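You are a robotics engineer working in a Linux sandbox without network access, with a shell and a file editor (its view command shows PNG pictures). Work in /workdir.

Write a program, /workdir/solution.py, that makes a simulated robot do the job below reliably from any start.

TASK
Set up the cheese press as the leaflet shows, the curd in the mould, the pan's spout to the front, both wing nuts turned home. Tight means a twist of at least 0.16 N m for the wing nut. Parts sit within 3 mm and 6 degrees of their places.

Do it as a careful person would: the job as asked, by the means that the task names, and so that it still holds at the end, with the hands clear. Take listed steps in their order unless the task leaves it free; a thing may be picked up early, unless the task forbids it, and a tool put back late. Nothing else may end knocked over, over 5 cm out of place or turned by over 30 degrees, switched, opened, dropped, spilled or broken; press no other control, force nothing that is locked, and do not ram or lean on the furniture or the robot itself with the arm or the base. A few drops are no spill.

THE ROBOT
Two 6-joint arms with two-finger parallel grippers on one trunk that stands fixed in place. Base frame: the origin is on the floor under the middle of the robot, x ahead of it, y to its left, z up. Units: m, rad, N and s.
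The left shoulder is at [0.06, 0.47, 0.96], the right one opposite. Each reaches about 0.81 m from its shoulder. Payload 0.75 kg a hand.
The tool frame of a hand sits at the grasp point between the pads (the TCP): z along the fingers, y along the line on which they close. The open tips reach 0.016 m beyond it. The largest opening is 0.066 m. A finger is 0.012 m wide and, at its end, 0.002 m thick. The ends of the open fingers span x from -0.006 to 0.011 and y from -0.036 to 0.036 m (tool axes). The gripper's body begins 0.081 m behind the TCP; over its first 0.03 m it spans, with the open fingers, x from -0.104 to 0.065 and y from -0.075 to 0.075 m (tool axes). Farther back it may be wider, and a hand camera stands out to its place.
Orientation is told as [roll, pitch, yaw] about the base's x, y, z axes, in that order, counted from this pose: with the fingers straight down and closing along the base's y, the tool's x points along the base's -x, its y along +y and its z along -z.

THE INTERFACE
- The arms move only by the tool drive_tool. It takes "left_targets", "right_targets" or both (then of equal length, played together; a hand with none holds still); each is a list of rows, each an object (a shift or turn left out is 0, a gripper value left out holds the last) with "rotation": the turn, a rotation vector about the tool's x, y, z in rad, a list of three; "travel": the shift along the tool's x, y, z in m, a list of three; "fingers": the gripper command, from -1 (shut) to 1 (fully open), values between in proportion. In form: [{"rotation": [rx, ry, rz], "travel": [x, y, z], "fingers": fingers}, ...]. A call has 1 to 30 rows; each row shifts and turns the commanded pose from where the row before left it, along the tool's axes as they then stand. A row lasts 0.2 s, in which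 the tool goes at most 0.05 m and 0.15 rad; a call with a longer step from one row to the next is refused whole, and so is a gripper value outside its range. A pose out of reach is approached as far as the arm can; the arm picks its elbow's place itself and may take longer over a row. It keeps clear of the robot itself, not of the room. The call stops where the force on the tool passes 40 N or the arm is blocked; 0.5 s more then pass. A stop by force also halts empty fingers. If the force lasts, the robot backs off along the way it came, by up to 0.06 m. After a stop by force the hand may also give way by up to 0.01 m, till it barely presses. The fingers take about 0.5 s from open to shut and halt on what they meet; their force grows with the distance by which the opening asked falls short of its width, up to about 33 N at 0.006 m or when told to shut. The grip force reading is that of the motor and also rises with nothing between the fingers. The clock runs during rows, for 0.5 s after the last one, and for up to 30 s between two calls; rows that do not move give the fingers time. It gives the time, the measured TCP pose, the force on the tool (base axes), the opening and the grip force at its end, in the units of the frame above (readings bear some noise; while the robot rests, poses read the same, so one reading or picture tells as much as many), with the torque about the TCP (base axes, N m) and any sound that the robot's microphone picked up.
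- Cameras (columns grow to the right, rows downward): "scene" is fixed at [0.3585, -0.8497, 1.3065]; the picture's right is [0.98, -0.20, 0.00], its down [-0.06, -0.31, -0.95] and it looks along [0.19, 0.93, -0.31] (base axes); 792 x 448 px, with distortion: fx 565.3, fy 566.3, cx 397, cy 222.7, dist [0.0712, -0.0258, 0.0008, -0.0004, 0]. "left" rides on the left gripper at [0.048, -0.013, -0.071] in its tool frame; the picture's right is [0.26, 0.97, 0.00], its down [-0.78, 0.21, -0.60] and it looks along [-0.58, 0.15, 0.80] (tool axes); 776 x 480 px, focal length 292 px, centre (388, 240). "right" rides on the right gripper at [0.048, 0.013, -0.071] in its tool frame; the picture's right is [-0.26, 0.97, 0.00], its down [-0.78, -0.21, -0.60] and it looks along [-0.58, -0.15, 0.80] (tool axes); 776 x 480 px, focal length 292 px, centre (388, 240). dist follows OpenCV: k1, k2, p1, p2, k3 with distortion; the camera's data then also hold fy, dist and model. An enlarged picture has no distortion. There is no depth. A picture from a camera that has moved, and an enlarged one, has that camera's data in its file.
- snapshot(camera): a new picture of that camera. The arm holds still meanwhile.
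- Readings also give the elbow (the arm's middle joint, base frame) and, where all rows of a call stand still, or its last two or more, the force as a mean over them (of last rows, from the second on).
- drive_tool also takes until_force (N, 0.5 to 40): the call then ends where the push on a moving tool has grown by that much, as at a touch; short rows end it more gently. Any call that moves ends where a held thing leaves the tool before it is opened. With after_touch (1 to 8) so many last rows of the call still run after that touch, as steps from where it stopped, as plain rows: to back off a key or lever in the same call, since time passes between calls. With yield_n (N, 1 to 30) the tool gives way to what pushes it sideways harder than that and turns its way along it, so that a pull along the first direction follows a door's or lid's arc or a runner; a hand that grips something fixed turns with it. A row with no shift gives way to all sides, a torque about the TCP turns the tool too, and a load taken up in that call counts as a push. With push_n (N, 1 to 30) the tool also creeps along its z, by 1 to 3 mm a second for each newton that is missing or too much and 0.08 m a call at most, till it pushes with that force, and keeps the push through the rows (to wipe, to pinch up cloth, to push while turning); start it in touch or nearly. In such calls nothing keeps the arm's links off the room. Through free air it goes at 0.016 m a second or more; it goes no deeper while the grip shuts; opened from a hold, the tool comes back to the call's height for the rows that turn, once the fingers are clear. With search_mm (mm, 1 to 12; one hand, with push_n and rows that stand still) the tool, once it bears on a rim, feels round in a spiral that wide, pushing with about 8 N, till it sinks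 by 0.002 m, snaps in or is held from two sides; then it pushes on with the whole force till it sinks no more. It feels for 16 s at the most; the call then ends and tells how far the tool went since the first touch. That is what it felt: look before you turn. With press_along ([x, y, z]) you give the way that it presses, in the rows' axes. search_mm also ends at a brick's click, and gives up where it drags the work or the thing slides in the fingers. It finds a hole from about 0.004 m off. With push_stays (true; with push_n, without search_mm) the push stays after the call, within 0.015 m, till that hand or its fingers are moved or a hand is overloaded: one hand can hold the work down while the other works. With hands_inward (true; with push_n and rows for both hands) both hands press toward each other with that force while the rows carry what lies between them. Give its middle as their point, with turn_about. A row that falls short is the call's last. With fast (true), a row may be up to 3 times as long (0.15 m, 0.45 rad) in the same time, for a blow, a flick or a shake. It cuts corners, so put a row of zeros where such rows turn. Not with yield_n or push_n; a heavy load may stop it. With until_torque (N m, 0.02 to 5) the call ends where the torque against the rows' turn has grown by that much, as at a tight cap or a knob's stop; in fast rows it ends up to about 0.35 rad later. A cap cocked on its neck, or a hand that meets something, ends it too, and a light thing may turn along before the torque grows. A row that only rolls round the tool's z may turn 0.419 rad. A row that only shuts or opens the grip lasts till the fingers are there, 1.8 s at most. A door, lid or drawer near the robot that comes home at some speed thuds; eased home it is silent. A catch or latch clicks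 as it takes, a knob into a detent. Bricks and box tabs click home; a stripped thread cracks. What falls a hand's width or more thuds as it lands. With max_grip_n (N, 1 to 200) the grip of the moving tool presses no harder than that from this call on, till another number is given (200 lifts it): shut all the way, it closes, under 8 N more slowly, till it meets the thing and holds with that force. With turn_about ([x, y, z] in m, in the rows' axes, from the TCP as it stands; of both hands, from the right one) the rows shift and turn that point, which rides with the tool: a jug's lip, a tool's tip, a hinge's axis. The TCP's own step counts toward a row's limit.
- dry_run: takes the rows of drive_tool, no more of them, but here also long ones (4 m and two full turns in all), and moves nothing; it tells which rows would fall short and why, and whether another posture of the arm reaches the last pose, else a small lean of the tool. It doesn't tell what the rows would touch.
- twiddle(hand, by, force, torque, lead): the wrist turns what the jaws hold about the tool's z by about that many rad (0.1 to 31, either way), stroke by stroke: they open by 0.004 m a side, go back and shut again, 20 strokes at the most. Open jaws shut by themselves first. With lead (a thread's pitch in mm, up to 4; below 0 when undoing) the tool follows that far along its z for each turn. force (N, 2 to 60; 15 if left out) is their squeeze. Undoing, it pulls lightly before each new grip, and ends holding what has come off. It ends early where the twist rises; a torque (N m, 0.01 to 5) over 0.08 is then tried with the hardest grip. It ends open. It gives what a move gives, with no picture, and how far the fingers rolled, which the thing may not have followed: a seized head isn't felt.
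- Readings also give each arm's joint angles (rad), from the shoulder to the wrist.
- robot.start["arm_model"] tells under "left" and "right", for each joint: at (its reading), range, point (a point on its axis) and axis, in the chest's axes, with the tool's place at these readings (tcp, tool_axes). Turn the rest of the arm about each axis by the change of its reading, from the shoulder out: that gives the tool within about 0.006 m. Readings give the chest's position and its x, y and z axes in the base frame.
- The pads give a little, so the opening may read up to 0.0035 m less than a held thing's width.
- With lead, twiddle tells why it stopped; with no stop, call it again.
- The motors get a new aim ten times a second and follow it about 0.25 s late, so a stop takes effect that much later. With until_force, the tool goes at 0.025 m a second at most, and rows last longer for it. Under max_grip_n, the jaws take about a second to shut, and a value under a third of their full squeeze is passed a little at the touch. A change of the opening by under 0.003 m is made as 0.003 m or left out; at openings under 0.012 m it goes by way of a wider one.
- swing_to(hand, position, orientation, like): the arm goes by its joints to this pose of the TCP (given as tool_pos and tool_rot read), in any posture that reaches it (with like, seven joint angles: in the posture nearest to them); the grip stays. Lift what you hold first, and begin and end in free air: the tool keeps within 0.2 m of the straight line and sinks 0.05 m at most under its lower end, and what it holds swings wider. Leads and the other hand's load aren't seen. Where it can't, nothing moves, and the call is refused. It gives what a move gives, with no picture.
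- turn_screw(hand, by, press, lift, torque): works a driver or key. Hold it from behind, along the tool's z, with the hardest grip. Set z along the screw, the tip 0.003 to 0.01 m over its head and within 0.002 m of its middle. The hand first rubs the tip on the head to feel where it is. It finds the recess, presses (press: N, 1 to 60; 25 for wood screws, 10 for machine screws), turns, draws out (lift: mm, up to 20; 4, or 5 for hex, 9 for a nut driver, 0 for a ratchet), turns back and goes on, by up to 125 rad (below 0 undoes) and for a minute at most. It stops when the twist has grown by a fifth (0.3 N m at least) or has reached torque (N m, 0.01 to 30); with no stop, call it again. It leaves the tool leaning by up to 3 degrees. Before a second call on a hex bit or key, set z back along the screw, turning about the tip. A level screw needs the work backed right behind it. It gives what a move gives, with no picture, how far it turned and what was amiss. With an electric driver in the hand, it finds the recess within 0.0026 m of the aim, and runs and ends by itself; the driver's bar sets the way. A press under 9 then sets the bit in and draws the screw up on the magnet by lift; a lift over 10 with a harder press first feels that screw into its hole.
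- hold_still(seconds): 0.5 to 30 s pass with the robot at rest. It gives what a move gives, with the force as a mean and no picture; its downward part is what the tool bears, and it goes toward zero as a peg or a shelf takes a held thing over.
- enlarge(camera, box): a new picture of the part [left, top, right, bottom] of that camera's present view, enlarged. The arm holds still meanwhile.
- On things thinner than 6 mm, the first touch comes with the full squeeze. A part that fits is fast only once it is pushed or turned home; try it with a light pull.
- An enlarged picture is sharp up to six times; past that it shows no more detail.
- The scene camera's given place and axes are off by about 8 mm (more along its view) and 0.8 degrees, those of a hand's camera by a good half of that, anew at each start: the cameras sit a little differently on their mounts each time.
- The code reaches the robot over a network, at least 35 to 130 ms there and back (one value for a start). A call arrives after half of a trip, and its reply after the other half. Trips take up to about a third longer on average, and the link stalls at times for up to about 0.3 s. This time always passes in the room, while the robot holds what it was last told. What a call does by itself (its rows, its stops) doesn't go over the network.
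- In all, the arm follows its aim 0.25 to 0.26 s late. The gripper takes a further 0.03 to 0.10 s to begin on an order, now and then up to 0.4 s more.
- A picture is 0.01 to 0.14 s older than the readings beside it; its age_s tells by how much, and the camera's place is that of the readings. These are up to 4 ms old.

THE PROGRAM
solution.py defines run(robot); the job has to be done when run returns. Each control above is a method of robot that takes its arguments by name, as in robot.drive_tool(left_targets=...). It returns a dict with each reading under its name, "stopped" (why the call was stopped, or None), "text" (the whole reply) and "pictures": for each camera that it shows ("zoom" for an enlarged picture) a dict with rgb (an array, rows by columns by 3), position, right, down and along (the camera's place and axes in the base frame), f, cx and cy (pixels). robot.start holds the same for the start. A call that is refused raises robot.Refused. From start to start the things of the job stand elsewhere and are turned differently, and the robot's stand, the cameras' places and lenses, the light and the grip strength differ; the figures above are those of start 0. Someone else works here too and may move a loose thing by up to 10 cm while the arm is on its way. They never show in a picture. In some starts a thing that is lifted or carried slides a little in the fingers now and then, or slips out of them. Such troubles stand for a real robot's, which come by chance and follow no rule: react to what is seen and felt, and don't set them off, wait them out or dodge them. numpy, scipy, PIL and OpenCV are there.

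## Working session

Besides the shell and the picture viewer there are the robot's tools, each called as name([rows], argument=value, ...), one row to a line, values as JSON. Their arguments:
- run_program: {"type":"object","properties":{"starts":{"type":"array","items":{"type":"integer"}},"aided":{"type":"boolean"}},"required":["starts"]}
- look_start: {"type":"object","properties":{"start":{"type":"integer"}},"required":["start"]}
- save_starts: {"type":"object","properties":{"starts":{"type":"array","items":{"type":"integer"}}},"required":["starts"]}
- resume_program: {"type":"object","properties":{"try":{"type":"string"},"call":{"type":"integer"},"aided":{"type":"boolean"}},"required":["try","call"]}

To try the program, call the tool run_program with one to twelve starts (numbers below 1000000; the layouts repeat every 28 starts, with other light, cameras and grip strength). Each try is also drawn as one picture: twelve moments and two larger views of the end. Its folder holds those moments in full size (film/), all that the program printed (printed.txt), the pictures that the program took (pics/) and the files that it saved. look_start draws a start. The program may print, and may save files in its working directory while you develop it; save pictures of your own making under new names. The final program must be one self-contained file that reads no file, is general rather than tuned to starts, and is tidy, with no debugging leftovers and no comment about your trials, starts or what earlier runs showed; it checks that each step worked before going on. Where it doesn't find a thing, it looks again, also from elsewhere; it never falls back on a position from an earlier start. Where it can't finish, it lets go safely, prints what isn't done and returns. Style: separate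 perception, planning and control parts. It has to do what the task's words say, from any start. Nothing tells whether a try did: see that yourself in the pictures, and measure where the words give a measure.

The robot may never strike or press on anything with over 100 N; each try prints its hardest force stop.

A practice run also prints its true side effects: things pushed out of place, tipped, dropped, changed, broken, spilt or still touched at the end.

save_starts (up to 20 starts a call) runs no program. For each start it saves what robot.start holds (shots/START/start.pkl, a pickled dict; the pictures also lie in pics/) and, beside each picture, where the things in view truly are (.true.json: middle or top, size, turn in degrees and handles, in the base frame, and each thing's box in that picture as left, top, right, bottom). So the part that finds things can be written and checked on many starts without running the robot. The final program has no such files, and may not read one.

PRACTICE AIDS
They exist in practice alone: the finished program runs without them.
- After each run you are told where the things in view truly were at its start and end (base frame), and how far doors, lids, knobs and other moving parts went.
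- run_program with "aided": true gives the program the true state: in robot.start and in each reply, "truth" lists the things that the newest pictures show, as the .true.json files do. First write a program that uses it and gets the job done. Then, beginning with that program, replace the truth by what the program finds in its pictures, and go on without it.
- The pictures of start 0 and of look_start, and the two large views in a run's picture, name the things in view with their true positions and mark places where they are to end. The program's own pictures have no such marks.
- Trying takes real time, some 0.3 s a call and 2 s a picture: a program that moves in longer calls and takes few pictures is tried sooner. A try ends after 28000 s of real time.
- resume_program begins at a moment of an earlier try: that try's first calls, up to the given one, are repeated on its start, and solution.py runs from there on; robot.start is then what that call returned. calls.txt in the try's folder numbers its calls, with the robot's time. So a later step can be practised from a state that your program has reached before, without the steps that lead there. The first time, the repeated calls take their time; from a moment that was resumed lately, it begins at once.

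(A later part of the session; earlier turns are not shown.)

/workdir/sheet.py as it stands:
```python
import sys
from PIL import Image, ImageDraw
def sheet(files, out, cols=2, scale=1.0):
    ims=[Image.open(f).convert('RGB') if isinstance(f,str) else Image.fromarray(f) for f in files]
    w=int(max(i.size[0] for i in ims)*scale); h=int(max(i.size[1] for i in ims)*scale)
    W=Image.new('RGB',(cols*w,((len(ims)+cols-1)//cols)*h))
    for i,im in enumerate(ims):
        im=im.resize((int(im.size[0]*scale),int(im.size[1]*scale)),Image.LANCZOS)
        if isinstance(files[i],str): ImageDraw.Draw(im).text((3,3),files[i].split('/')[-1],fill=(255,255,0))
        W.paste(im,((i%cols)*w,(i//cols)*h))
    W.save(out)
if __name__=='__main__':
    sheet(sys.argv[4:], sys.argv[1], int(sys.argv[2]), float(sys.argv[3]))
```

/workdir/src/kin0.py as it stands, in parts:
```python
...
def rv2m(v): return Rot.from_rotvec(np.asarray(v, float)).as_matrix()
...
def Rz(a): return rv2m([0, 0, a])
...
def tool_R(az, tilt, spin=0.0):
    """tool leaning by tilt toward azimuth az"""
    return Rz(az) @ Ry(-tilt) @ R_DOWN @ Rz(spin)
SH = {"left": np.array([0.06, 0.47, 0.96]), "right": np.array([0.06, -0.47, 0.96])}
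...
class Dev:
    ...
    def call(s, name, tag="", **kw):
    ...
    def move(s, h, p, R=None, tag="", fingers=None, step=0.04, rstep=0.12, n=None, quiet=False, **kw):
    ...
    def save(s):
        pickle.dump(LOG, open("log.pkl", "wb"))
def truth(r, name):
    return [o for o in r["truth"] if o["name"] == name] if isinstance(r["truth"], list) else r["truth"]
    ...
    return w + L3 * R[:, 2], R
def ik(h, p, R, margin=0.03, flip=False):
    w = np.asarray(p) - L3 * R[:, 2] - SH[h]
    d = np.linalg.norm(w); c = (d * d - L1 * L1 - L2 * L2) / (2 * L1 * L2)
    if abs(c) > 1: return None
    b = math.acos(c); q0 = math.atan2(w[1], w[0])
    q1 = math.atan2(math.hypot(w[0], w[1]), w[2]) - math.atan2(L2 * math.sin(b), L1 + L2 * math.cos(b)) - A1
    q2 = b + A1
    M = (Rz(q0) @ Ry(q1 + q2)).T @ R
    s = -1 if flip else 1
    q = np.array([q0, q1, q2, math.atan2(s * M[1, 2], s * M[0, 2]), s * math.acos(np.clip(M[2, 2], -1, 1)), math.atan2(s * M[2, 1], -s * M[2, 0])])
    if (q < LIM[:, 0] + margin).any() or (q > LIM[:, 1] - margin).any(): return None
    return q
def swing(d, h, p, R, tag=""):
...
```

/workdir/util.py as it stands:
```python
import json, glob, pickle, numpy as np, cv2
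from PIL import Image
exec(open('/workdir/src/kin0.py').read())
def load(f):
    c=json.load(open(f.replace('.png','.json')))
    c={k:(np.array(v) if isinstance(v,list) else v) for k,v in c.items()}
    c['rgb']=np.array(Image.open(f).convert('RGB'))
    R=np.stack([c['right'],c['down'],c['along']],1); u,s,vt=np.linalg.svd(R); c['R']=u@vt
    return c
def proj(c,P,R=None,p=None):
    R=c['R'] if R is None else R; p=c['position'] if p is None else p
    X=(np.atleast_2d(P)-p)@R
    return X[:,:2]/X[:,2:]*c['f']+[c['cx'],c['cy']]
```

```bash
cd /workdir; cat >> src/kin0.py <<'EOF'
def cam_nominal(h):
    s = 1 if h == "left" else -1
    along = np.array([-0.5773, 0.1547 * s, 0.8018]); right = np.array([0.2588 * s, 0.9659, 0])
    along /= np.linalg.norm(along); right -= along * (along @ right); right /= np.linalg.norm(right)
    return np.array([0.048, -0.013 * s, -0.071]), np.stack([right, np.cross(along, right), along], 1)
def look(d, h, target, dist, az, tilt, spin=0.0, size=0.06, tag="", more=()):
    R = tool_R(az, tilt, spin); cp, cR = cam_nominal(h)
    ray = R @ cR @ np.array([0, -0.33, 1.0]); ray /= np.linalg.norm(ray)
    p = np.array(target) - ray * dist - R @ cp
    if ik(h, p, R) is None: print("unreachable", tag); return
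    swing(d, h, p, R, tag)
    c = d.call("snapshot", tag, camera=h)["pictures"][h]
    for t, s in [(target, size), *more]:
        X = (np.array(t) - c["position"]) @ np.stack([c["right"], c["down"], c["along"]], 1)
        u, v = X[:2] / X[2] * c["f"] + [c["cx"], c["cy"]]; r = s / X[2] * c["f"]
        d.call("enlarge", tag, camera=h, box=[int(max(0, u - r)), int(max(0, v - r * .62)), int(min(776, u + r)), int(min(480, v + r * .62))])
EOF
cat > exp/e3.py <<'EOF'
def run(robot):
    d = Dev(robot)
    try:
        for h, p in (("right", [0.40, -0.35, 1.04]), ("left", [0.47, 0.35, 1.06])):
            swing(d, h, p, tool_R(0, 0))
            for f in (0.5, 0, -0.5, -0.8, -1, 1):
                d.move(h, p, fingers=f, n=3); d.call("snapshot", "finger", camera=h)
        h = "left"
        look(d, h, [0.508, 0.39, 0.934], 0.20, 0, 0.0, 0, 0.11, "pan")
        look(d, h, [0.534, 0.178, 0.935], 0.19, -0.3, 0.0, 0, 0.10, "grid")
        look(d, h, [0.534, 0.178, 0.935], 0.20, -0.2, 0.4, 0, 0.10, "grid")
        look(d, h, [0.375, 0.33, 0.955], 0.17, -0.5, 0.6, 0, 0.08, "curd", [([0.385, 0.215, 0.962], 0.09)])
        look(d, h, [0.375, 0.33, 0.955], 0.17, -0.5, -0.2, 0, 0.08, "curd", [([0.385, 0.215, 0.962], 0.09)])
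        look(d, h, [0.393, 0.516, 0.929], 0.15, 0, 0.6, 0, 0.07, "follower")
        look(d, h, [0.393, 0.516, 0.929], 0.15, 0, -0.2, 0, 0.07, "follower")
        swing(d, h, [0.3, 0.2, 1.12], tool_R(-0.8, 0.5))
        look(d, h, [0.508, 0.065, 1.13], 0.16, -0.75, 1.0, 0, 0.04, "rodtop")
        look(d, h, [0.506, -0.0, 0.945], 0.25, -0.75, 0.3, 0, 0.16, "base")
        swing(d, h, [0.25, 0.45, 1.15], tool_R(0, 0))
        h = "right"
        look(d, h, [0.391, -0.375, 0.934], 0.13, 0.3, -0.2, 0, 0.04, "nut")
        look(d, h, [0.411, -0.218, 0.934], 0.13, 0.8, 0.5, 0, 0.04, "nut")
        look(d, h, [0.465, -0.354, 0.935], 0.13, 0.3, 0.0, 0, 0.04, "washer")
        swing(d, h, [0.40, -0.40, 1.08], tool_R(0, 0))
        look(d, h, [0.428, -0.474, 0.955], 0.15, 0.0, -0.2, 0, 0.04, "spring")
        swing(d, h, [0.30, -0.45, 1.08], tool_R(0, 0))
        look(d, h, [0.352, -0.485, 0.957], 0.17, 0.0, 0.6, 0, 0.07, "pusher", [([0.428, -0.474, 0.945], 0.045)])
        swing(d, h, [0.35, -0.40, 1.1], tool_R(0, 0))
        look(d, h, [0.563, -0.424, 0.945], 0.20, 0.0, 0.0, 0, 0.15, "bar")
        az = math.atan2(0.335, 0.444); R = tool_R(az, 1.2); g = np.array([0.504, -0.135, 1.0])
        swing(d, h, g - R[:, 2] * 0.1, R); d.call("snapshot", "rod", camera=h)
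        d.call("enlarge", "rod", camera=h, box=[250, 0, 550, 180])
        d.move(h, g, step=0.02); d.call("snapshot", "rod", camera=h)
        d.move(h, g, fingers=-1, n=4); d.call("snapshot", "rod", camera=h)
        for k in range(1, 5):
            r = d.move(h, g + np.array([-0.03, -0.003, 0]) * k, tool_R(az + 0.07 * k, 1.2), step=0.01)
            print(truth(d.call("snapshot", "drag", camera="scene"), "press base"))
        d.move(h, d.cmd[h][0], fingers=1, n=4)
        d.move(h, d.cmd[h][0] - d.cmd[h][1][:, 2] * 0.08)
    finally:
        d.save()
EOF
python3 -c "
from util import *
for h in SH:
    c=load(f'shots/0/pics/000_{h}.png'); s=pickle.load(open('shots/0/start.pkl','rb')); R=np.array(s['arm_model'][h]['tool_axes']).T
    print((R.T@c['R']).round(4), R.T@(c['position']-s[h+'_tool_pos']), cam_nominal(h))
"
cat src/kin0.py exp/e3.py > solution.py
```

```text
[[ 2.560e-01 -7.754e-01 -5.773e-01]
 [ 9.667e-01  2.056e-01  1.523e-01]
 [ 6.000e-04 -5.970e-01  8.023e-01]] [ 0.0481855  -0.01249121 -0.0703584 ] (array([ 0.048, -0.013, -0.071]), array([[ 2.58818983e-01, -7.74446669e-01, -5.77273844e-01],
       [ 9.65925843e-01,  2.07502638e-01,  1.54692991e-01],
       [-1.56261328e-05, -5.97641207e-01,  8.01763673e-01]]))
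[[-2.564e-01 -7.751e-01 -5.775e-01]
 [ 9.666e-01 -2.057e-01 -1.531e-01]
 [-1.000e-04 -5.975e-01  8.019e-01]] [ 0.04764632  0.01239225 -0.07098186] (array([ 0.048,  0.013, -0.071]), array([[-2.58818983e-01, -7.74446669e-01, -5.77273844e-01],
       [ 9.65925843e-01, -2.07502638e-01, -1.54692991e-01],
       [ 1.56261328e-05, -5.97641207e-01,  8.01763673e-01]]))
```

run_program(starts=[3], aided=true)

```text
start 3: the program crashed; ended at 50 s after 73 calls; force stops 0; side effects: none; picture: runs/007_start3/film.png
truly, at the start (base frame, m): press base middle [0.506, -0.035, 1.032], turned -91.0 degrees; drip pan middle [0.508, 0.4, 0.934], turned -90.0 degrees; draining grid middle [0.534, 0.178, 0.942], turned 104.0 degrees; cheese mould middle [0.385, 0.215, 0.962], turned -90.0 degrees; wrapped curd middle [0.375, 0.33, 0.952], turned -90.0 degrees; follower disc middle [0.393, 0.516, 0.929], turned 6.0 degrees; pusher block middle [0.352, -0.485, 0.957], turned -97.0 degrees; pressure bar middle [0.563, -0.424, 0.935], turned 92.0 degrees; press spring middle [0.577, -0.228, 0.945], turned 80.0 degrees; spring washer middle [0.465, -0.354, 0.935], turned -91.0 degrees; press spring middle [0.428, -0.474, 0.945], turned 46.0 degrees; spring washer middle [0.464, -0.419, 0.935], turned -91.0 degrees; wing nut middle [0.411, -0.218, 0.934], turned 146.0 degrees; wing nut middle [0.391, -0.375, 0.934], turned 53.0 degrees; dairy board middle [0.46, 0.315, 0.92], turned -90.0 degrees; press parts board middle [0.465, -0.334, 0.928], turned -91.0 degrees
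truly, at the end (base frame, m): press base middle [0.506, -0.035, 1.032], turned -91.0 degrees; draining grid middle [0.534, 0.178, 0.942], turned 104.0 degrees; cheese mould middle [0.385, 0.215, 0.962], turned -90.0 degrees; wrapped curd middle [0.375, 0.33, 0.952], turned -90.0 degrees; follower disc middle [0.393, 0.516, 0.929], turned 6.0 degrees; pusher block middle [0.352, -0.485, 0.957], turned -97.0 degrees; pressure bar middle [0.563, -0.424, 0.935], turned 92.0 degrees; press spring middle [0.577, -0.228, 0.945], turned 80.0 degrees; spring washer middle [0.465, -0.354, 0.935], turned -91.0 degrees; press spring middle [0.428, -0.474, 0.945], turned 46.0 degrees; spring washer middle [0.464, -0.419, 0.935], turned -91.0 degrees; wing nut middle [0.411, -0.218, 0.934], turned 146.0 degrees; wing nut middle [0.391, -0.375, 0.934], turned 53.0 degrees; press parts board middle [0.465, -0.334, 0.928], turned -91.0 degrees; leaflet middle [0.728, -0.365, 1.048], turned -93.0 degrees; baking cabinet right drawer middle [0.504, -0.333, 0.775], slid to 0.0 (shut 0.0, open 0.424)
truly, parts that move: baking cabinet right drawer slides from 0 (shut) to 424 (open) mm: 0 at the start, 0 to 0 on the way, 0 at the end
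.09 -0.  ] F [-4.7, 2.0, -1.8] w 0.0061 0.1 None []
23  left t 18.2 err mm [-1.5  0.7 -6.1] deg [ 0.4   1.09 -0.  ] F [-2.9, 1.0, -1.5] w 0.0 25.8 None []
25  left t 19.9 err mm [-1.3  0.8 -6.1] deg [0.4  0.97 0.11] F [-3.8, 0.4, -0.8] w 0.0659 0.0 None []
27 pan left swing t 0.9 err mm [-3.1  1.1 -6.8] deg [0.4  1.2  0.28] None
unreachable grid
30 grid left swing t 1.5 err mm [ -0.6  -1.9 -17.1] deg [ 1.32  1.89 -0.27] None
33 curd left swing t 2.0 err mm [-0.7 -0.8 -4.1] deg [0.5  0.71 0.01] None
37 curd left swing t 2.0 err mm [-1.2  2.2 -6. ] deg [0.2  0.61 0.2 ] None
41 follower left swing t 2.2 err mm [-0.5 -1.5 -4.7] deg [ 0.01  1.2  -0.57] None
44 follower left swing t 1.9 err mm [-3.   0.3 -5.5] deg [-0.39  0.75 -0.03] None
47  left swing t 2.1 err mm [ 1.7 -1.6 -7.6] deg [1.03 1.   0.11] None
48 rodtop left swing t 1.3 err mm [ -2.3   0.4 -11.4] deg [1.17 1.26 0.06] None
unreachable base
51  left swing t 2.3 err mm [ 2.7 -1.6 -2.4] deg [ 0.12  0.52 -0.46] None
52 nut right swing t 1.1 err mm [-3.9 -0.3 -4.9] deg [-0.38  0.66 -0.25] None
55 nut right swing t 1.8 err mm [ 0.9 -1.9 -9.7] deg [-0.79  1.41  0.01] None
58 washer right swing t 1.7 err mm [-3.9  0.  -6.8] deg [-0.07  1.    0.28] None
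61  right swing t 1.3 err mm [ 3.4  1.7 -7.8] deg [-0.29  1.09  0.4 ] None
62 spring right swing t 1.0 err mm [-3.2 -0.1 -5.8] deg [-0.11  1.03 -0.38] None
65  right swing t 1.6 err mm [ 1.3 -1.  -2.8] deg [-0.11  0.97 -0.11] None
66 pusher right swing t 1.6 err mm [-0.2  0.9 -2.3] deg [-0.1   0.86 -0.01] None
70  right swing t 1.9 err mm [-1.6 -1.2 -6. ] deg [0.  0.8 0. ] None
71 bar right swing t 1.7 err mm [-1.3  1.  -7.7] deg [ 0.    0.97 -0.11] None
Traceback (most recent call last):
  File "solution.py", line 137, in run
    swing(d, h, g - R[:, 2] * 0.1, R); d.call("snapshot", "rod", camera=h)
    ~~~~~^^^^^^^^^^^^^^^^^^^^^^^^^^^^
  File "solution.py", line 87, in swing
    r = d.call("swing_to", tag, hand=h, position=list(map(float, p)), orientation=m2rpy(R).tolist(), like=q7(h, q))
                                                                                                          ~~^^^^^^
  File "solution.py", line 64, in q7
    a = q * SGN[h]
        ~~^~~~~~~~
TypeError: unsupported operand type(s) for *: 'NoneType' and 'float'
```

```bash
cd /workdir; p=runs/007_start3/pics; ls $p/*zoom.png | wc -l; python3 sheet.py pics/a.png 3 0.72 $(ls $p/*zoom.png | head -9);  python3 sheet.py pics/b.png 3 0.72 $(ls $p/*zoom.png | tail -n +10); tail -3 runs/007_start3/calls.txt
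```

```text
16
71 49.8 s swing_to
72 49.8 s snapshot
73 49.9 s enlarge
```

View /workdir/pics/a.png

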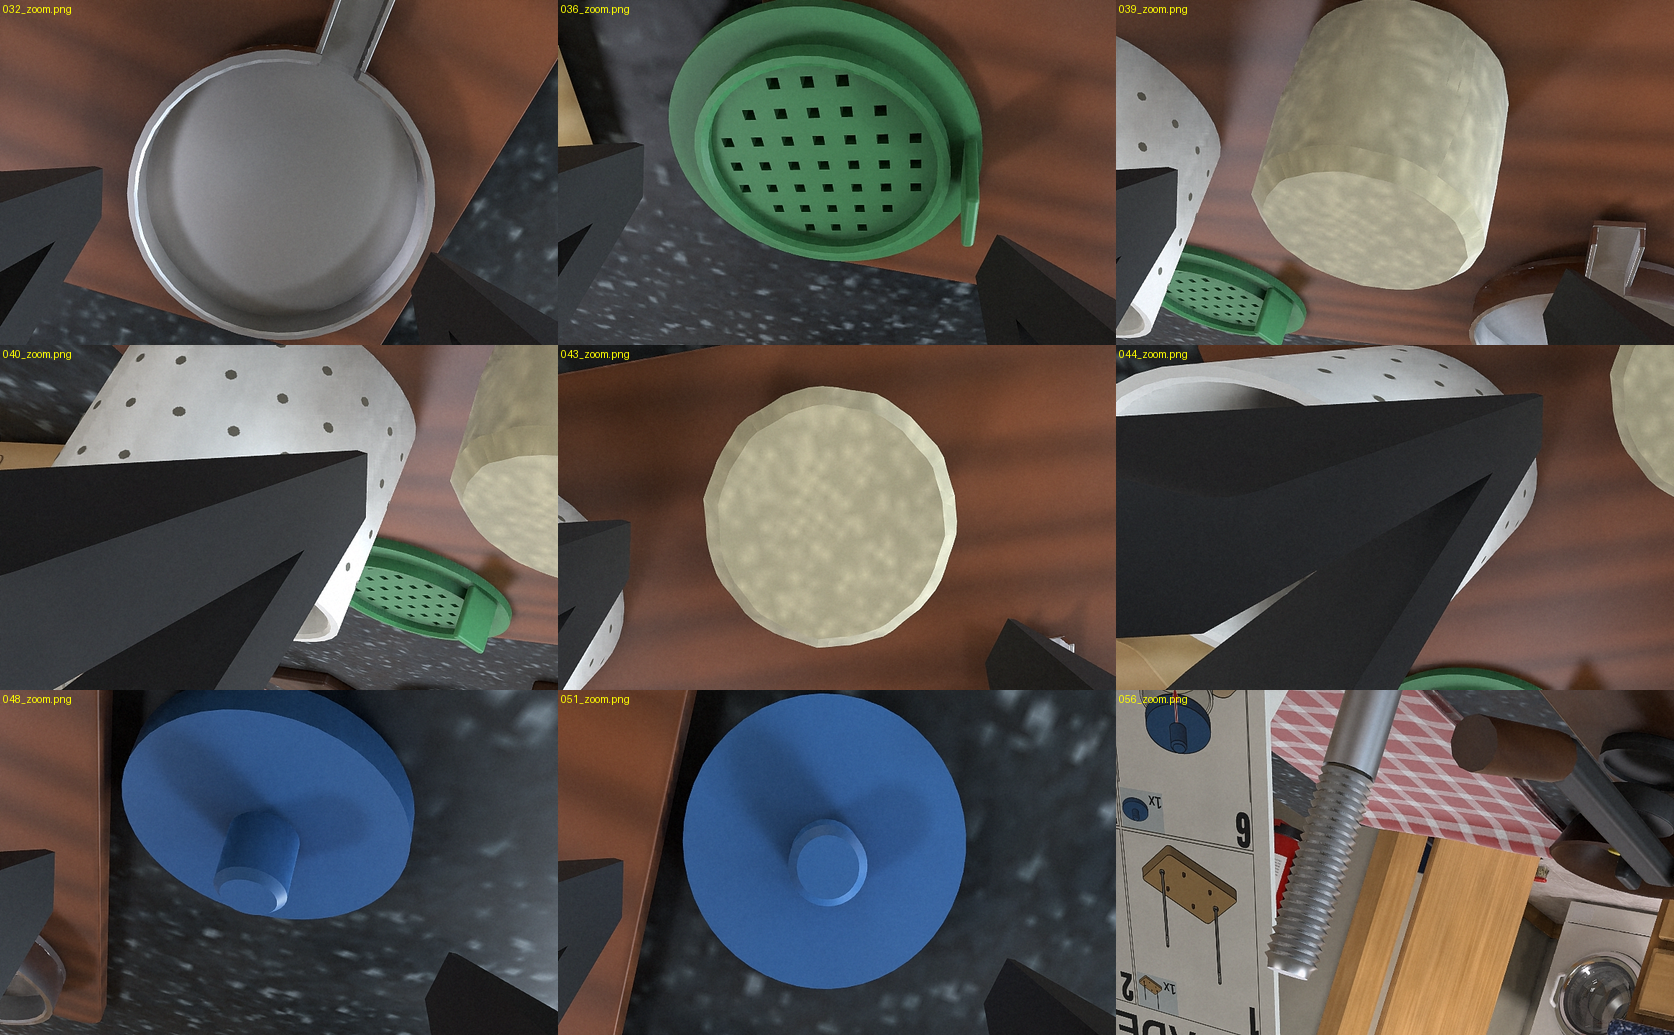

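View /workdir/pics/b.png

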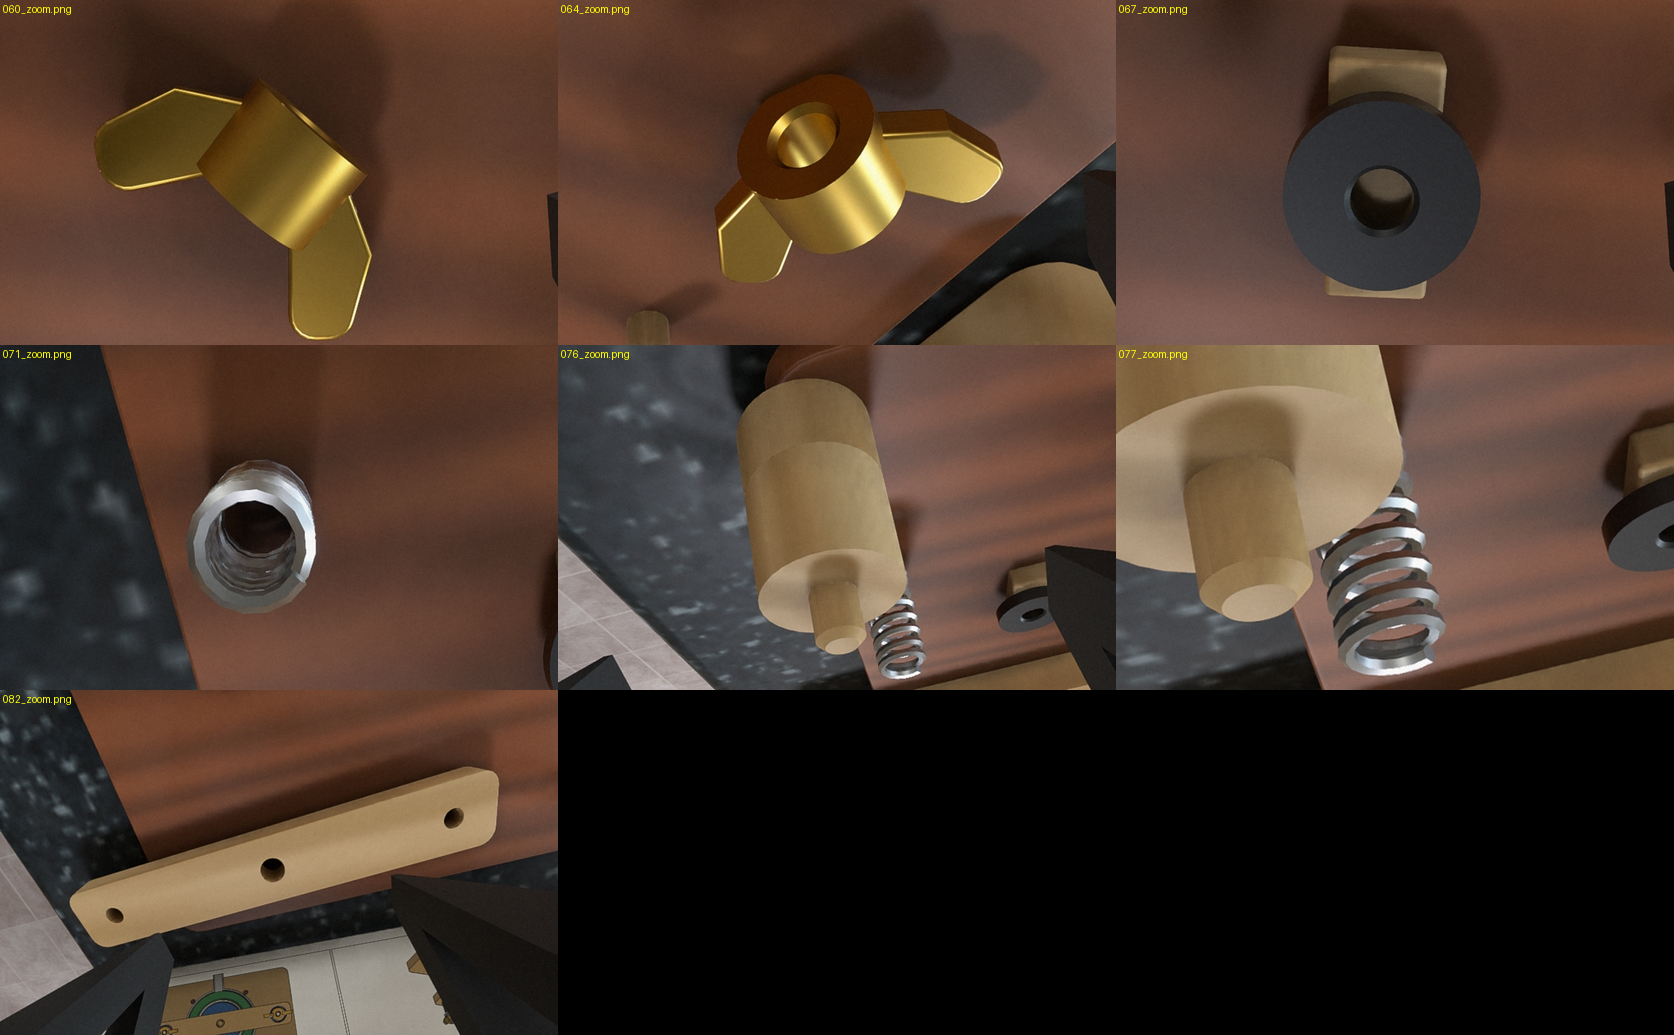

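```bash
cd /workdir; python3 - <<'EOF'
s=open('src/kin0.py').read()
s=s.replace("def ik(h, p, R, margin=0.03, flip=False):","""def ik(h, p, R, margin=0.03):
    c = [q for q in (ik1(h, p, R, margin, False), ik1(h, p, R, margin, True)) if q is not None]
    return min(c, key=lambda q: abs(q[3])) if c else None
def ik1(h, p, R, margin=0.03, flip=False):""")
open('src/kin0.py','w').write(s)
EOF
cat > exp/e4.py <<'EOF'
def run(robot):
    d = Dev(robot)
    try:
        h = "right"
        swing(d, h, [0.35, -0.35, 1.08], tool_R(0.3, 0.5))
        az = math.atan2(0.335, 0.444); R = tool_R(az, 1.15); g = np.array([0.504, -0.135, 1.01])
        swing(d, h, g - R[:, 2] * 0.09, R); d.call("snapshot", "rod", camera=h)
        d.call("enlarge", "rod", camera=h, box=[230, 0, 530, 180])
        swing(d, h, g - R[:, 2] * 0.04, R); d.call("snapshot", "rod", camera=h)
        d.move(h, g, step=0.02); d.call("snapshot", "rod", camera=h)
        d.move(h, g, fingers=-1, n=4); d.call("snapshot", "rod", camera=h)
        for k in range(1, 5):
            r = d.move(h, g + np.array([-0.03, 0.002, 0]) * k, tool_R(az + 0.07 * k, 1.15), step=0.01)
            print(r[h+"_joint angles"], truth(d.call("snapshot", "drag", camera="scene"), "press base"))
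        d.move(h, d.cmd[h][0], fingers=1, n=4)
        d.move(h, d.cmd[h][0] - d.cmd[h][1][:, 2] * 0.06)
        d.call("snapshot", "rod", camera=h)
    finally:
        d.save()
EOF
cat src/kin0.py exp/e4.py > solution.py
```

```text
(no output)
```

resume_program(try="007_start3", call=71, aided=true)

```text
start 3: the program ran to its end; ended at 67 s after 21 calls; force stops 0; side effects: none; picture: runs/008_start3/film.png
truly, at the start (base frame, m): press base middle [0.506, -0.035, 1.032], turned -91.0 degrees; drip pan middle [0.508, 0.4, 0.934], turned -90.0 degrees; draining grid middle [0.534, 0.178, 0.942], turned 104.0 degrees; cheese mould middle [0.385, 0.215, 0.962], turned -90.0 degrees; wrapped curd middle [0.375, 0.33, 0.952], turned -90.0 degrees; follower disc middle [0.393, 0.516, 0.929], turned 6.0 degrees; pusher block middle [0.352, -0.485, 0.957], turned -97.0 degrees; pressure bar middle [0.563, -0.424, 0.935], turned 92.0 degrees; press spring middle [0.577, -0.228, 0.945], turned 80.0 degrees; spring washer middle [0.465, -0.354, 0.935], turned -91.0 degrees; press spring middle [0.428, -0.474, 0.945], turned 46.0 degrees; spring washer middle [0.464, -0.419, 0.935], turned -91.0 degrees; wing nut middle [0.411, -0.218, 0.934], turned 146.0 degrees; wing nut middle [0.391, -0.375, 0.934], turned 53.0 degrees; dairy board middle [0.46, 0.315, 0.92], turned -90.0 degrees; press parts board middle [0.465, -0.334, 0.928], turned -91.0 degrees
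truly, at the end (base frame, m): press base middle [0.443, -0.046, 1.032], turned -113.0 degrees; drip pan middle [0.508, 0.4, 0.934], turned -90.0 degrees; draining grid middle [0.534, 0.178, 0.942], turned 104.0 degrees; cheese mould middle [0.385, 0.215, 0.962], turned -90.0 degrees; wrapped curd middle [0.375, 0.33, 0.952], turned -90.0 degrees; follower disc middle [0.393, 0.516, 0.929], turned 6.0 degrees; pusher block middle [0.348, -0.5, 0.957], turned -97.0 degrees; pressure bar middle [0.559, -0.437, 0.935], turned 92.0 degrees; press spring middle [0.572, -0.241, 0.945], turned 80.0 degrees; spring washer middle [0.461, -0.367, 0.935], turned -90.0 degrees; press spring middle [0.424, -0.488, 0.945], turned 46.0 degrees; spring washer middle [0.46, -0.432, 0.935], turned -90.0 degrees; wing nut middle [0.407, -0.231, 0.934], turned 146.0 degrees; wing nut middle [0.387, -0.388, 0.934], turned 53.0 degrees; press parts board middle [0.461, -0.347, 0.928], turned -90.0 degrees; baking cabinet right drawer middle [0.504, -0.333, 0.775], slid to 0.0 (shut 0.0, open 0.424)
truly, parts that move: baking cabinet right drawer slides from 0 (shut) to 424 (open) mm: 0 at the start, 0 to 0 on the way, 0 at the end
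1  right swing t 2.1 err mm [ 1.1 -0.4 -4.6] deg [-0.65  1.24 -0.25] None
2  right swing t 2.1 err mm [ 0.2 -0.8 -2.5] deg [-0.41  0.55 -0.14] None
5  right swing t 1.1 err mm [ -4.8  -2.1 -11.3] deg [-1.    1.32  0.26] None
7  right t 56.3 err mm [ -5.   -2.4 -11.4] deg [-1.12  1.31  0.34] F [-5.5, -5.9, 0.3] w 0.0659 0.0 None []
9  right t 58.2 err mm [ -8.3   4.1 -10.7] deg [-1.24  0.92  0.87] F [-9.8, -5.1, -0.4] w 0.0074 32.7 None []
11  right t 59.6 err mm [  5.5  -4.2 -10.9] deg [-1.18  0.95 -0.59] F [12.5, 7.7, 0.8] w 0.0074 33.4 None []
[0.653, 0.148, 0.0, 1.993, -0.356, -0.133, 0.326] [{'name': 'press base', 'centre': [0.498, -0.042, 1.032], 'size': [0.24, 0.16, 0.235], 'yaw': -95.0, 'tilt': 0, 'foot_top_z': [0.915, 1.15]}]
13  right t 61.1 err mm [  9.1  -7.6 -11.2] deg [-1.29  0.82 -1.15] F [12.0, 7.7, 0.4] w 0.0074 33.2 None []
[0.667, 0.089, 0.0, 2.077, -0.529, -0.169, 0.475] [{'name': 'press base', 'centre': [0.481, -0.044, 1.032], 'size': [0.24, 0.16, 0.235], 'yaw': -101.0, 'tilt': 0, 'foot_top_z': [0.915, 1.15]}]
15  right t 62.5 err mm [ 10.8  -9.  -11.4] deg [-1.4   0.49 -1.45] F [9.5, 7.2, -0.2] w 0.0074 33.2 None []
[0.688, 0.033, 0.0, 2.154, -0.642, -0.209, 0.562] [{'name': 'press base', 'centre': [0.462, -0.045, 1.032], 'size': [0.24, 0.16, 0.235], 'yaw': -106.0, 'tilt': 0, 'foot_top_z': [0.915, 1.15]}]
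17  right t 64.0 err mm [ 11.1  -9.3 -11.7] deg [-1.3   0.57 -1.72] F [12.1, 5.8, 0.1] w 0.0074 32.8 None []
[0.716, -0.024, 0.0, 2.225, -0.744, -0.239, 0.644] [{'name': 'press base', 'centre': [0.443, -0.046, 1.032], 'size': [0.24, 0.16, 0.235], 'yaw': -113.0, 'tilt': 0, 'foot_top_z': [0.915, 1.15]}]
19  right t 66.0 err mm [  0.   -0.2 -11. ] deg [-0.97  1.    0.22] F [5.1, 4.9, -1.3] w 0.0656 0.0 None []
20  right t 67.0 err mm [ 0.4  1.2 -6.5] deg [-0.26  0.89  0.2 ] F [6.3, 4.5, -0.3] w 0.0656 0.2 None []
```

```bash
cd /workdir; p=runs/008_start3/pics; ls $p | grep png | tail -14; python3 sheet.py pics/a.png 2 1 $(ls $p/*_right.png | tail -5 | sed -n '1p;3p;5p') $(ls $p/*zoom.png | tail -1) $(ls $p/*scene.png | tail -4 | sed -n '1p;4p')
```

```text
084_right.png
085_zoom.png
088_right.png
090_right.png
092_right.png
094_scene.png
096_scene.png
098_scene.png
100_scene.png
103_right.png
```

View /workdir/pics/a.png

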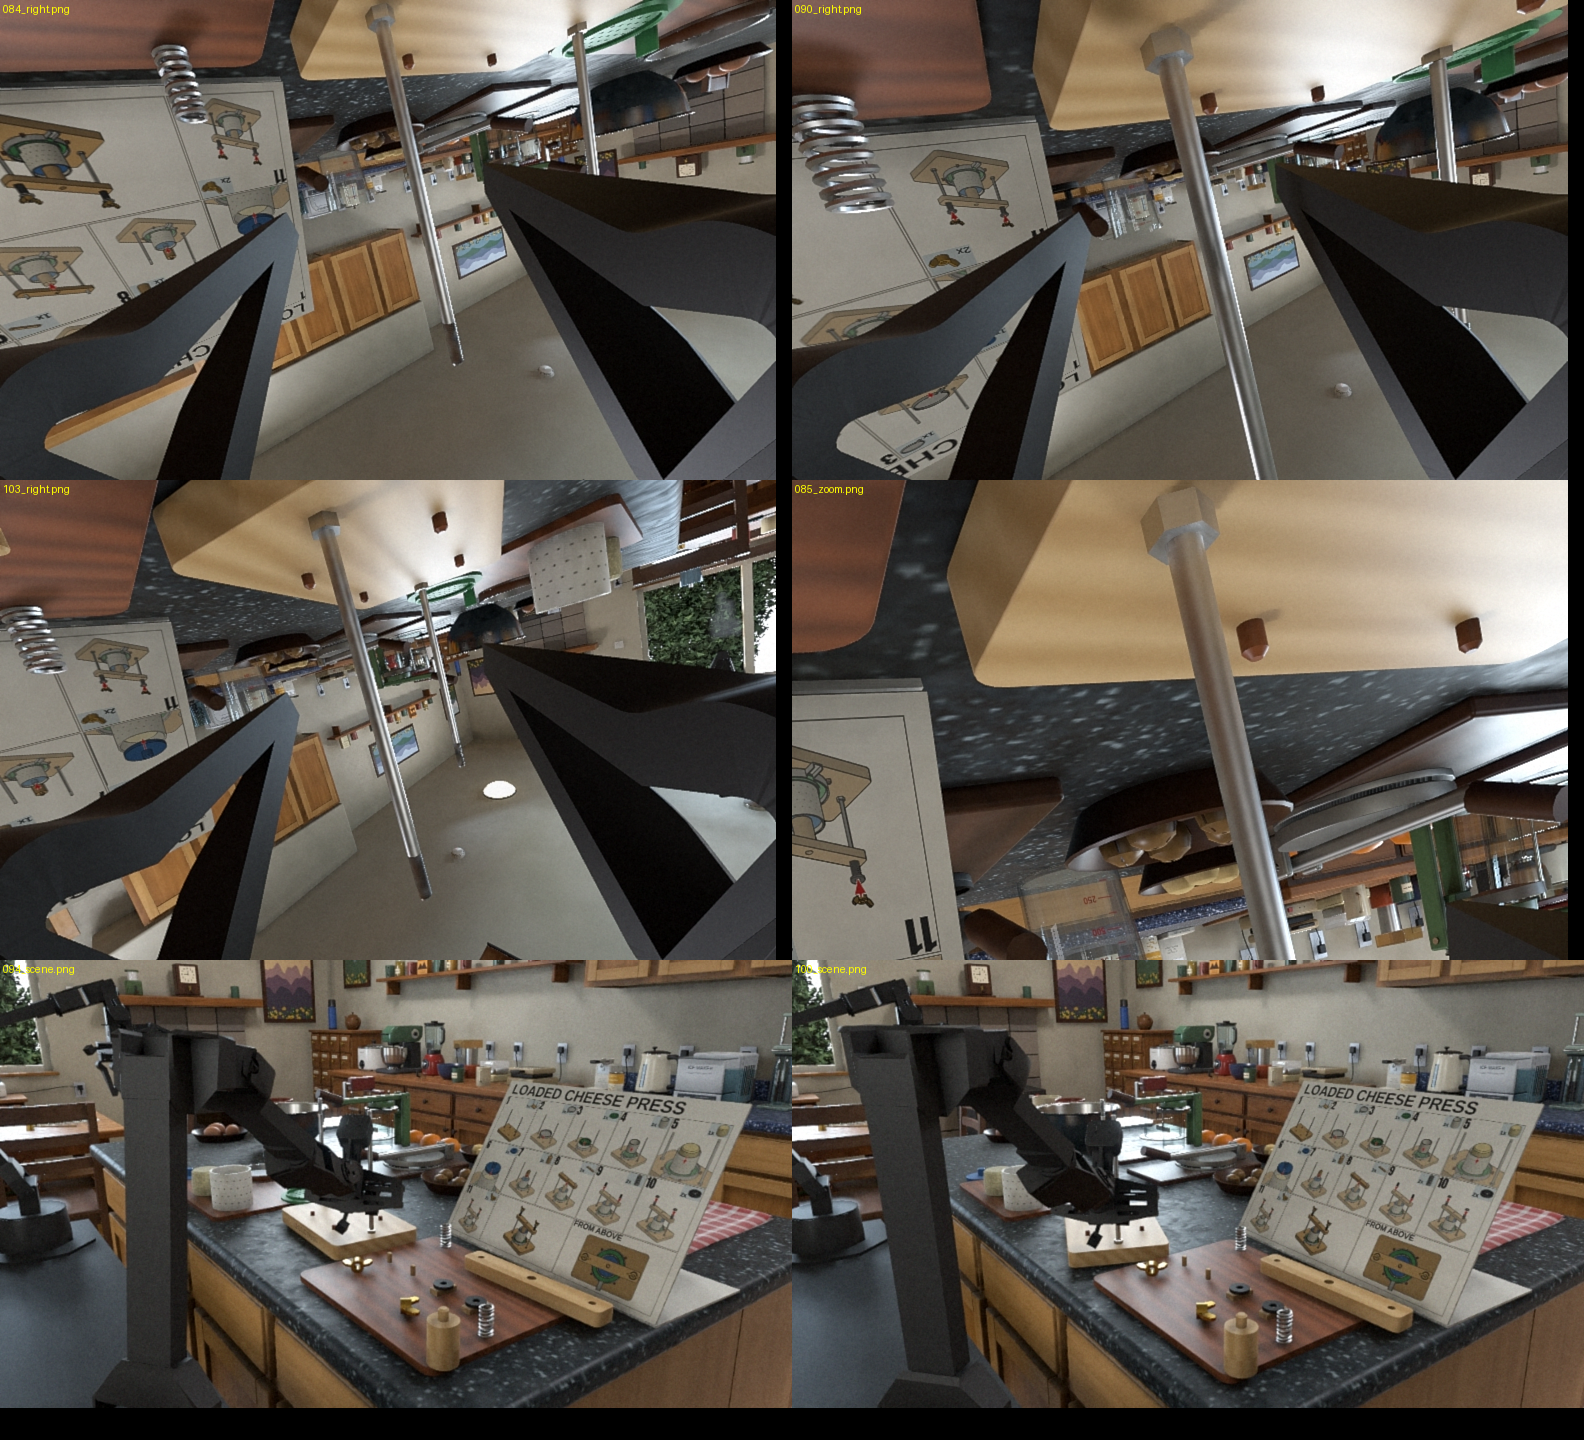

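```bash
cd /workdir; p=runs/007_start3/pics; ls $p/*right.png | head -8; ls $p/*left.png | head -8; python3 - <<'EOF'
from util import *
from sheet import sheet
L=pickle.load(open('runs/007_start3/log.pkl','rb'))
print([(e['n'],L[e['n']-2][e['kw']['camera']+'_width']) for e in L if e['tag']=='finger'])
fs=sorted(glob.glob('runs/007_start3/pics/*right.png'))[1:7]
ims=[np.uint8(255*(np.array(Image.open(f).convert('RGB'))/255)**0.6) for f in fs]
sheet([ims[k] for k in (5,1,3,4)],'pics/a.png',2,1)
EOF
```

```text
runs/007_start3/pics/000_right.png
runs/007_start3/pics/003_right.png
runs/007_start3/pics/005_right.png
runs/007_start3/pics/008_right.png
runs/007_start3/pics/010_right.png
runs/007_start3/pics/012_right.png
runs/007_start3/pics/014_right.png
runs/007_start3/pics/059_right.png
runs/007_start3/pics/000_left.png
runs/007_start3/pics/018_left.png
runs/007_start3/pics/020_left.png
runs/007_start3/pics/022_left.png
runs/007_start3/pics/025_left.png
runs/007_start3/pics/027_left.png
runs/007_start3/pics/029_left.png
runs/007_start3/pics/031_left.png
[(3, 0.0499), (5, 0.033), (7, 0.017), (9, 0.0061), (11, 0.0), (13, 0.0659), (16, 0.0499), (18, 0.033), (20, 0.017), (22, 0.0061), (24, 0.0), (26, 0.0659)]
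```

View /workdir/pics/a.png

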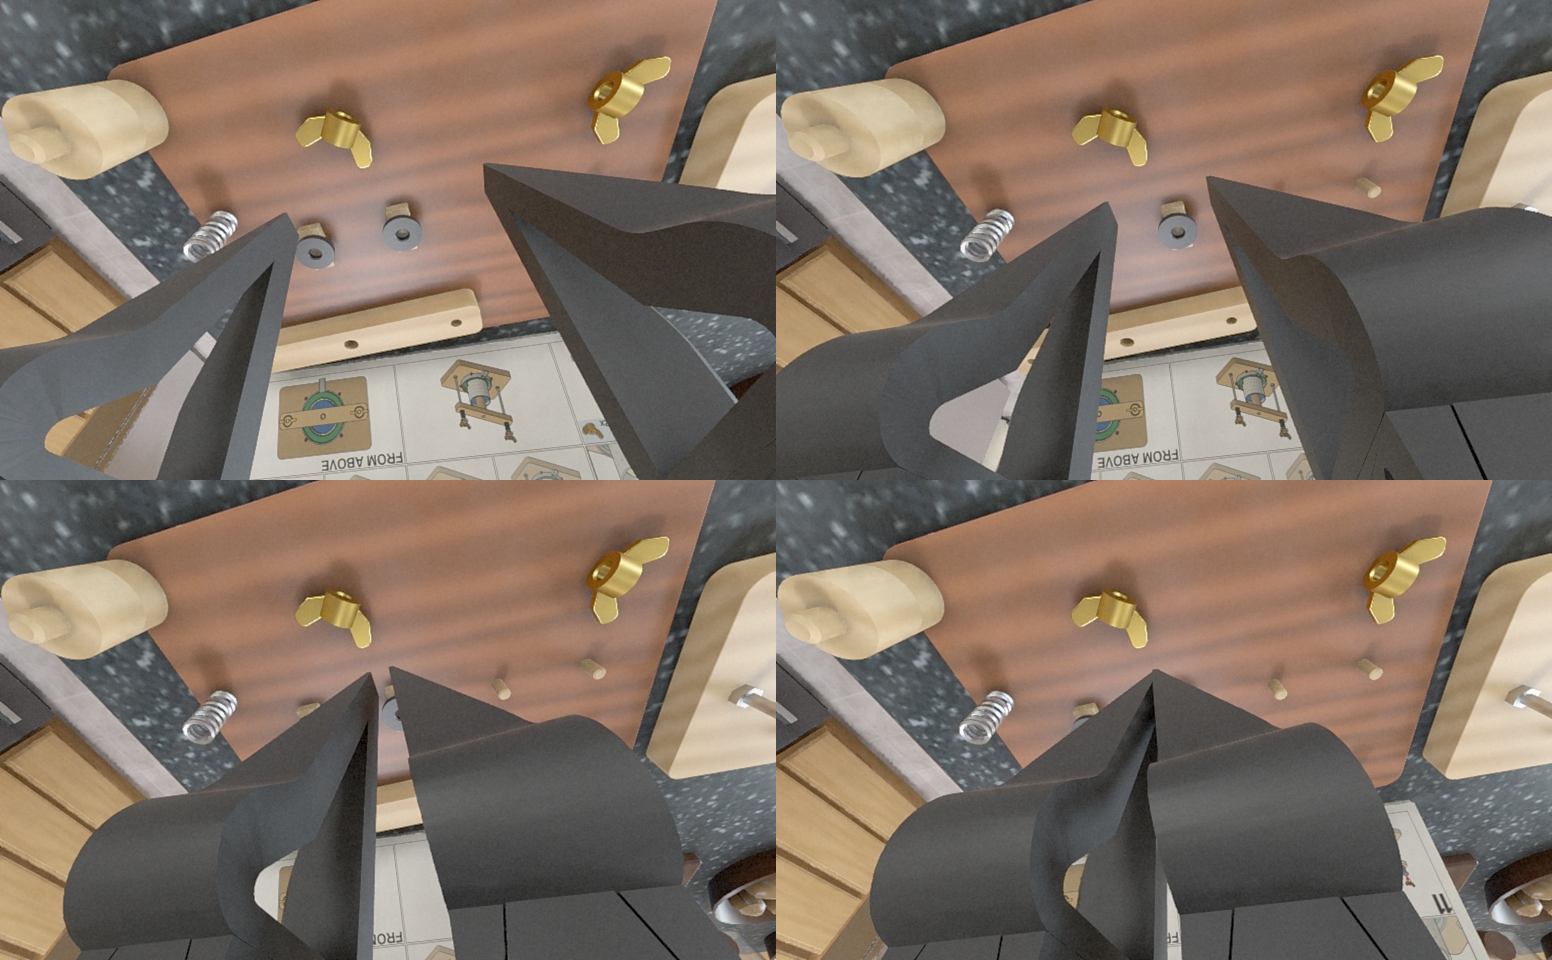

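```bash
cd /workdir
cat > t4.py <<'EOF'
from util import *
from scipy.optimize import least_squares
cp,cR=cam_nominal('right'); cp=cp+np.array([1.4,-0.1,0.7])*1e-3; cR=rv2m(np.radians([-0.41,0.4,-0.47]))@cR
def pr(P,roll=0):
    X=(np.array(P)@Rz(roll).T-cp)@cR; return X[:2]/X[2]*292.2+[388,240]
obs={'tip+':[(.0659,-1,287,212),(.0659,1,484,163),(.033,-1,332,202),(.033,1,431,176),(.0061,-1,370,192),(.0061,1,389,186)],
'tip-':[(.0659,-1,298,236),(.0659,1,485,192),(.033,-1,342,225)],
'notch':[(.0659,-1,273,261),(.033,-1,328,250),(.0659,1,510,210)],
'kink in':[(.0659,-1,156,382),(.033,-1,252,369),(.0061,-1,317,358),(.0659,1,651,305)],
'kink out':[(.0659,1,632,233),(.033,1,506,258),(.0061,1,409,279),(0,1,375,286)],
'loop':[(.0659,-1,45,444),(.033,-1,153,428),(.0061,-1,254,405),(0,-1,287,402)],
'root':[(.033,1,610,412),(.0061,1,452,430),(0,1,406,434)],
'root out':[(.0061,1,682,404),(0,1,626,411),(.0061,-1,76,469),(0,-1,107,466)],
'back kink':[(.0061,1,532,243),(0,1,506,250),(.033,1,632,222)],
}
for k,o in obs.items():
    s=least_squares(lambda x:np.concatenate([pr([x[0],sg*(w/2+x[1]),x[2]],-0.0)-[u,v] for w,sg,u,v in o]),[0,0,0.0])
    print(k,(s.x*1e3).round(1),s.fun.round(1))
EOF
python3 t4.py
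```

```text
tip+ [ 8.4  0.3 16.5] [-0.7 -0.6 -0.6  1.3 -0.6 -1.4 -0.1  0.8 -0.  -0.6  0.9  0.6]
tip- [-0.7 -0.2 14.8] [-0.1 -1.  -0.   0.9 -0.4  0.2]
notch [ 2.4  1.6 -2.4] [ 1.1 -0.1 -3.   0.  -1.4  0.7]
kink in [  9.3   7.1 -42.7] [  3.8   0.8 -10.8   1.   -3.4   0.6  -7.3   1.5]
kink out [ 21.1   4.9 -40.4] [ 3.   1.4 -4.8  2.  -5.6 -0.3  7.4 -3.3]
loop [ 19.8   6.5 -55.2] [-2.4 -5.4  1.5 -4.4  4.2  4.6 -3.5  4.2]
root [ 20.5   7.6 -59.5] [ 1.  -0.3 -6.4  0.2  5.5  0.1]
root out [ 20.4  25.7 -59.5] [-7.5 -0.1  6.4 -2.3  3.   1.7 -4.4  2.1]
back kink [ 20.2  23.2 -37.2] [-2.3  0.6  1.6 -2.1  0.7  1.4]
```

```bash
cd /workdir; cat > exp/e5.py <<'EOF'
def run(robot):
    d = Dev(robot)
    try:
        p = np.array([0.28, -0.10, 1.10])
        swing(d, "right", p, tool_R(0, 0))
        look(d, "left", p + [0, 0, 0.03], 0.26, -1.45, 0.75, 0, 0.11, "side", [(p + [0, 0, 0.12], 0.22)])
        swing(d, "right", p, tool_R(1.57, 0)); d.move("right", p, fingers=-1, n=4)
        look(d, "left", p + [0, 0, 0.03], 0.26, -1.45, 0.75, 0, 0.11, "front", [(p + [0, 0, 0.12], 0.22)])
        d.move("right", p, fingers=1, n=4)
        d.call("enlarge", camera="scene", box=[100, 0, 450, 220])
        swing(d, "right", [0.3, -0.35, 1.1], tool_R(0, 0))
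        swing(d, "left", [0.33, 0.2, 1.1], tool_R(-0.8, 0.0))
        look(d, "left", [0.385, 0.215, 0.99], 0.17, -0.7, -0.1, 0, 0.08, "mould")
        look(d, "left", [0.506, -0.035, 0.94], 0.30, -0.9, 0.3, 0, 0.18, "base")
        swing(d, "left", [0.3, 0.4, 1.1], tool_R(0, 0))
        look(d, "right", [0.506, -0.035, 0.94], 0.28, 0.8, 0.2, 0, 0.18, "base")
        swing(d, "right", [0.35, -0.35, 1.1], tool_R(0, 0.3))
        look(d, "right", [0.728, -0.365, 1.05], 0.25, 0, 0.6, 0, 0.2, "leaf", [([0.77, -0.50, 1.12], 0.07), ([0.77, -0.37, 1.12], 0.09), ([0.68, -0.47, 0.96], 0.08)])
    finally:
        d.save()
EOF
cat src/kin0.py exp/e5.py > solution.py
```

```text
(no output)
```

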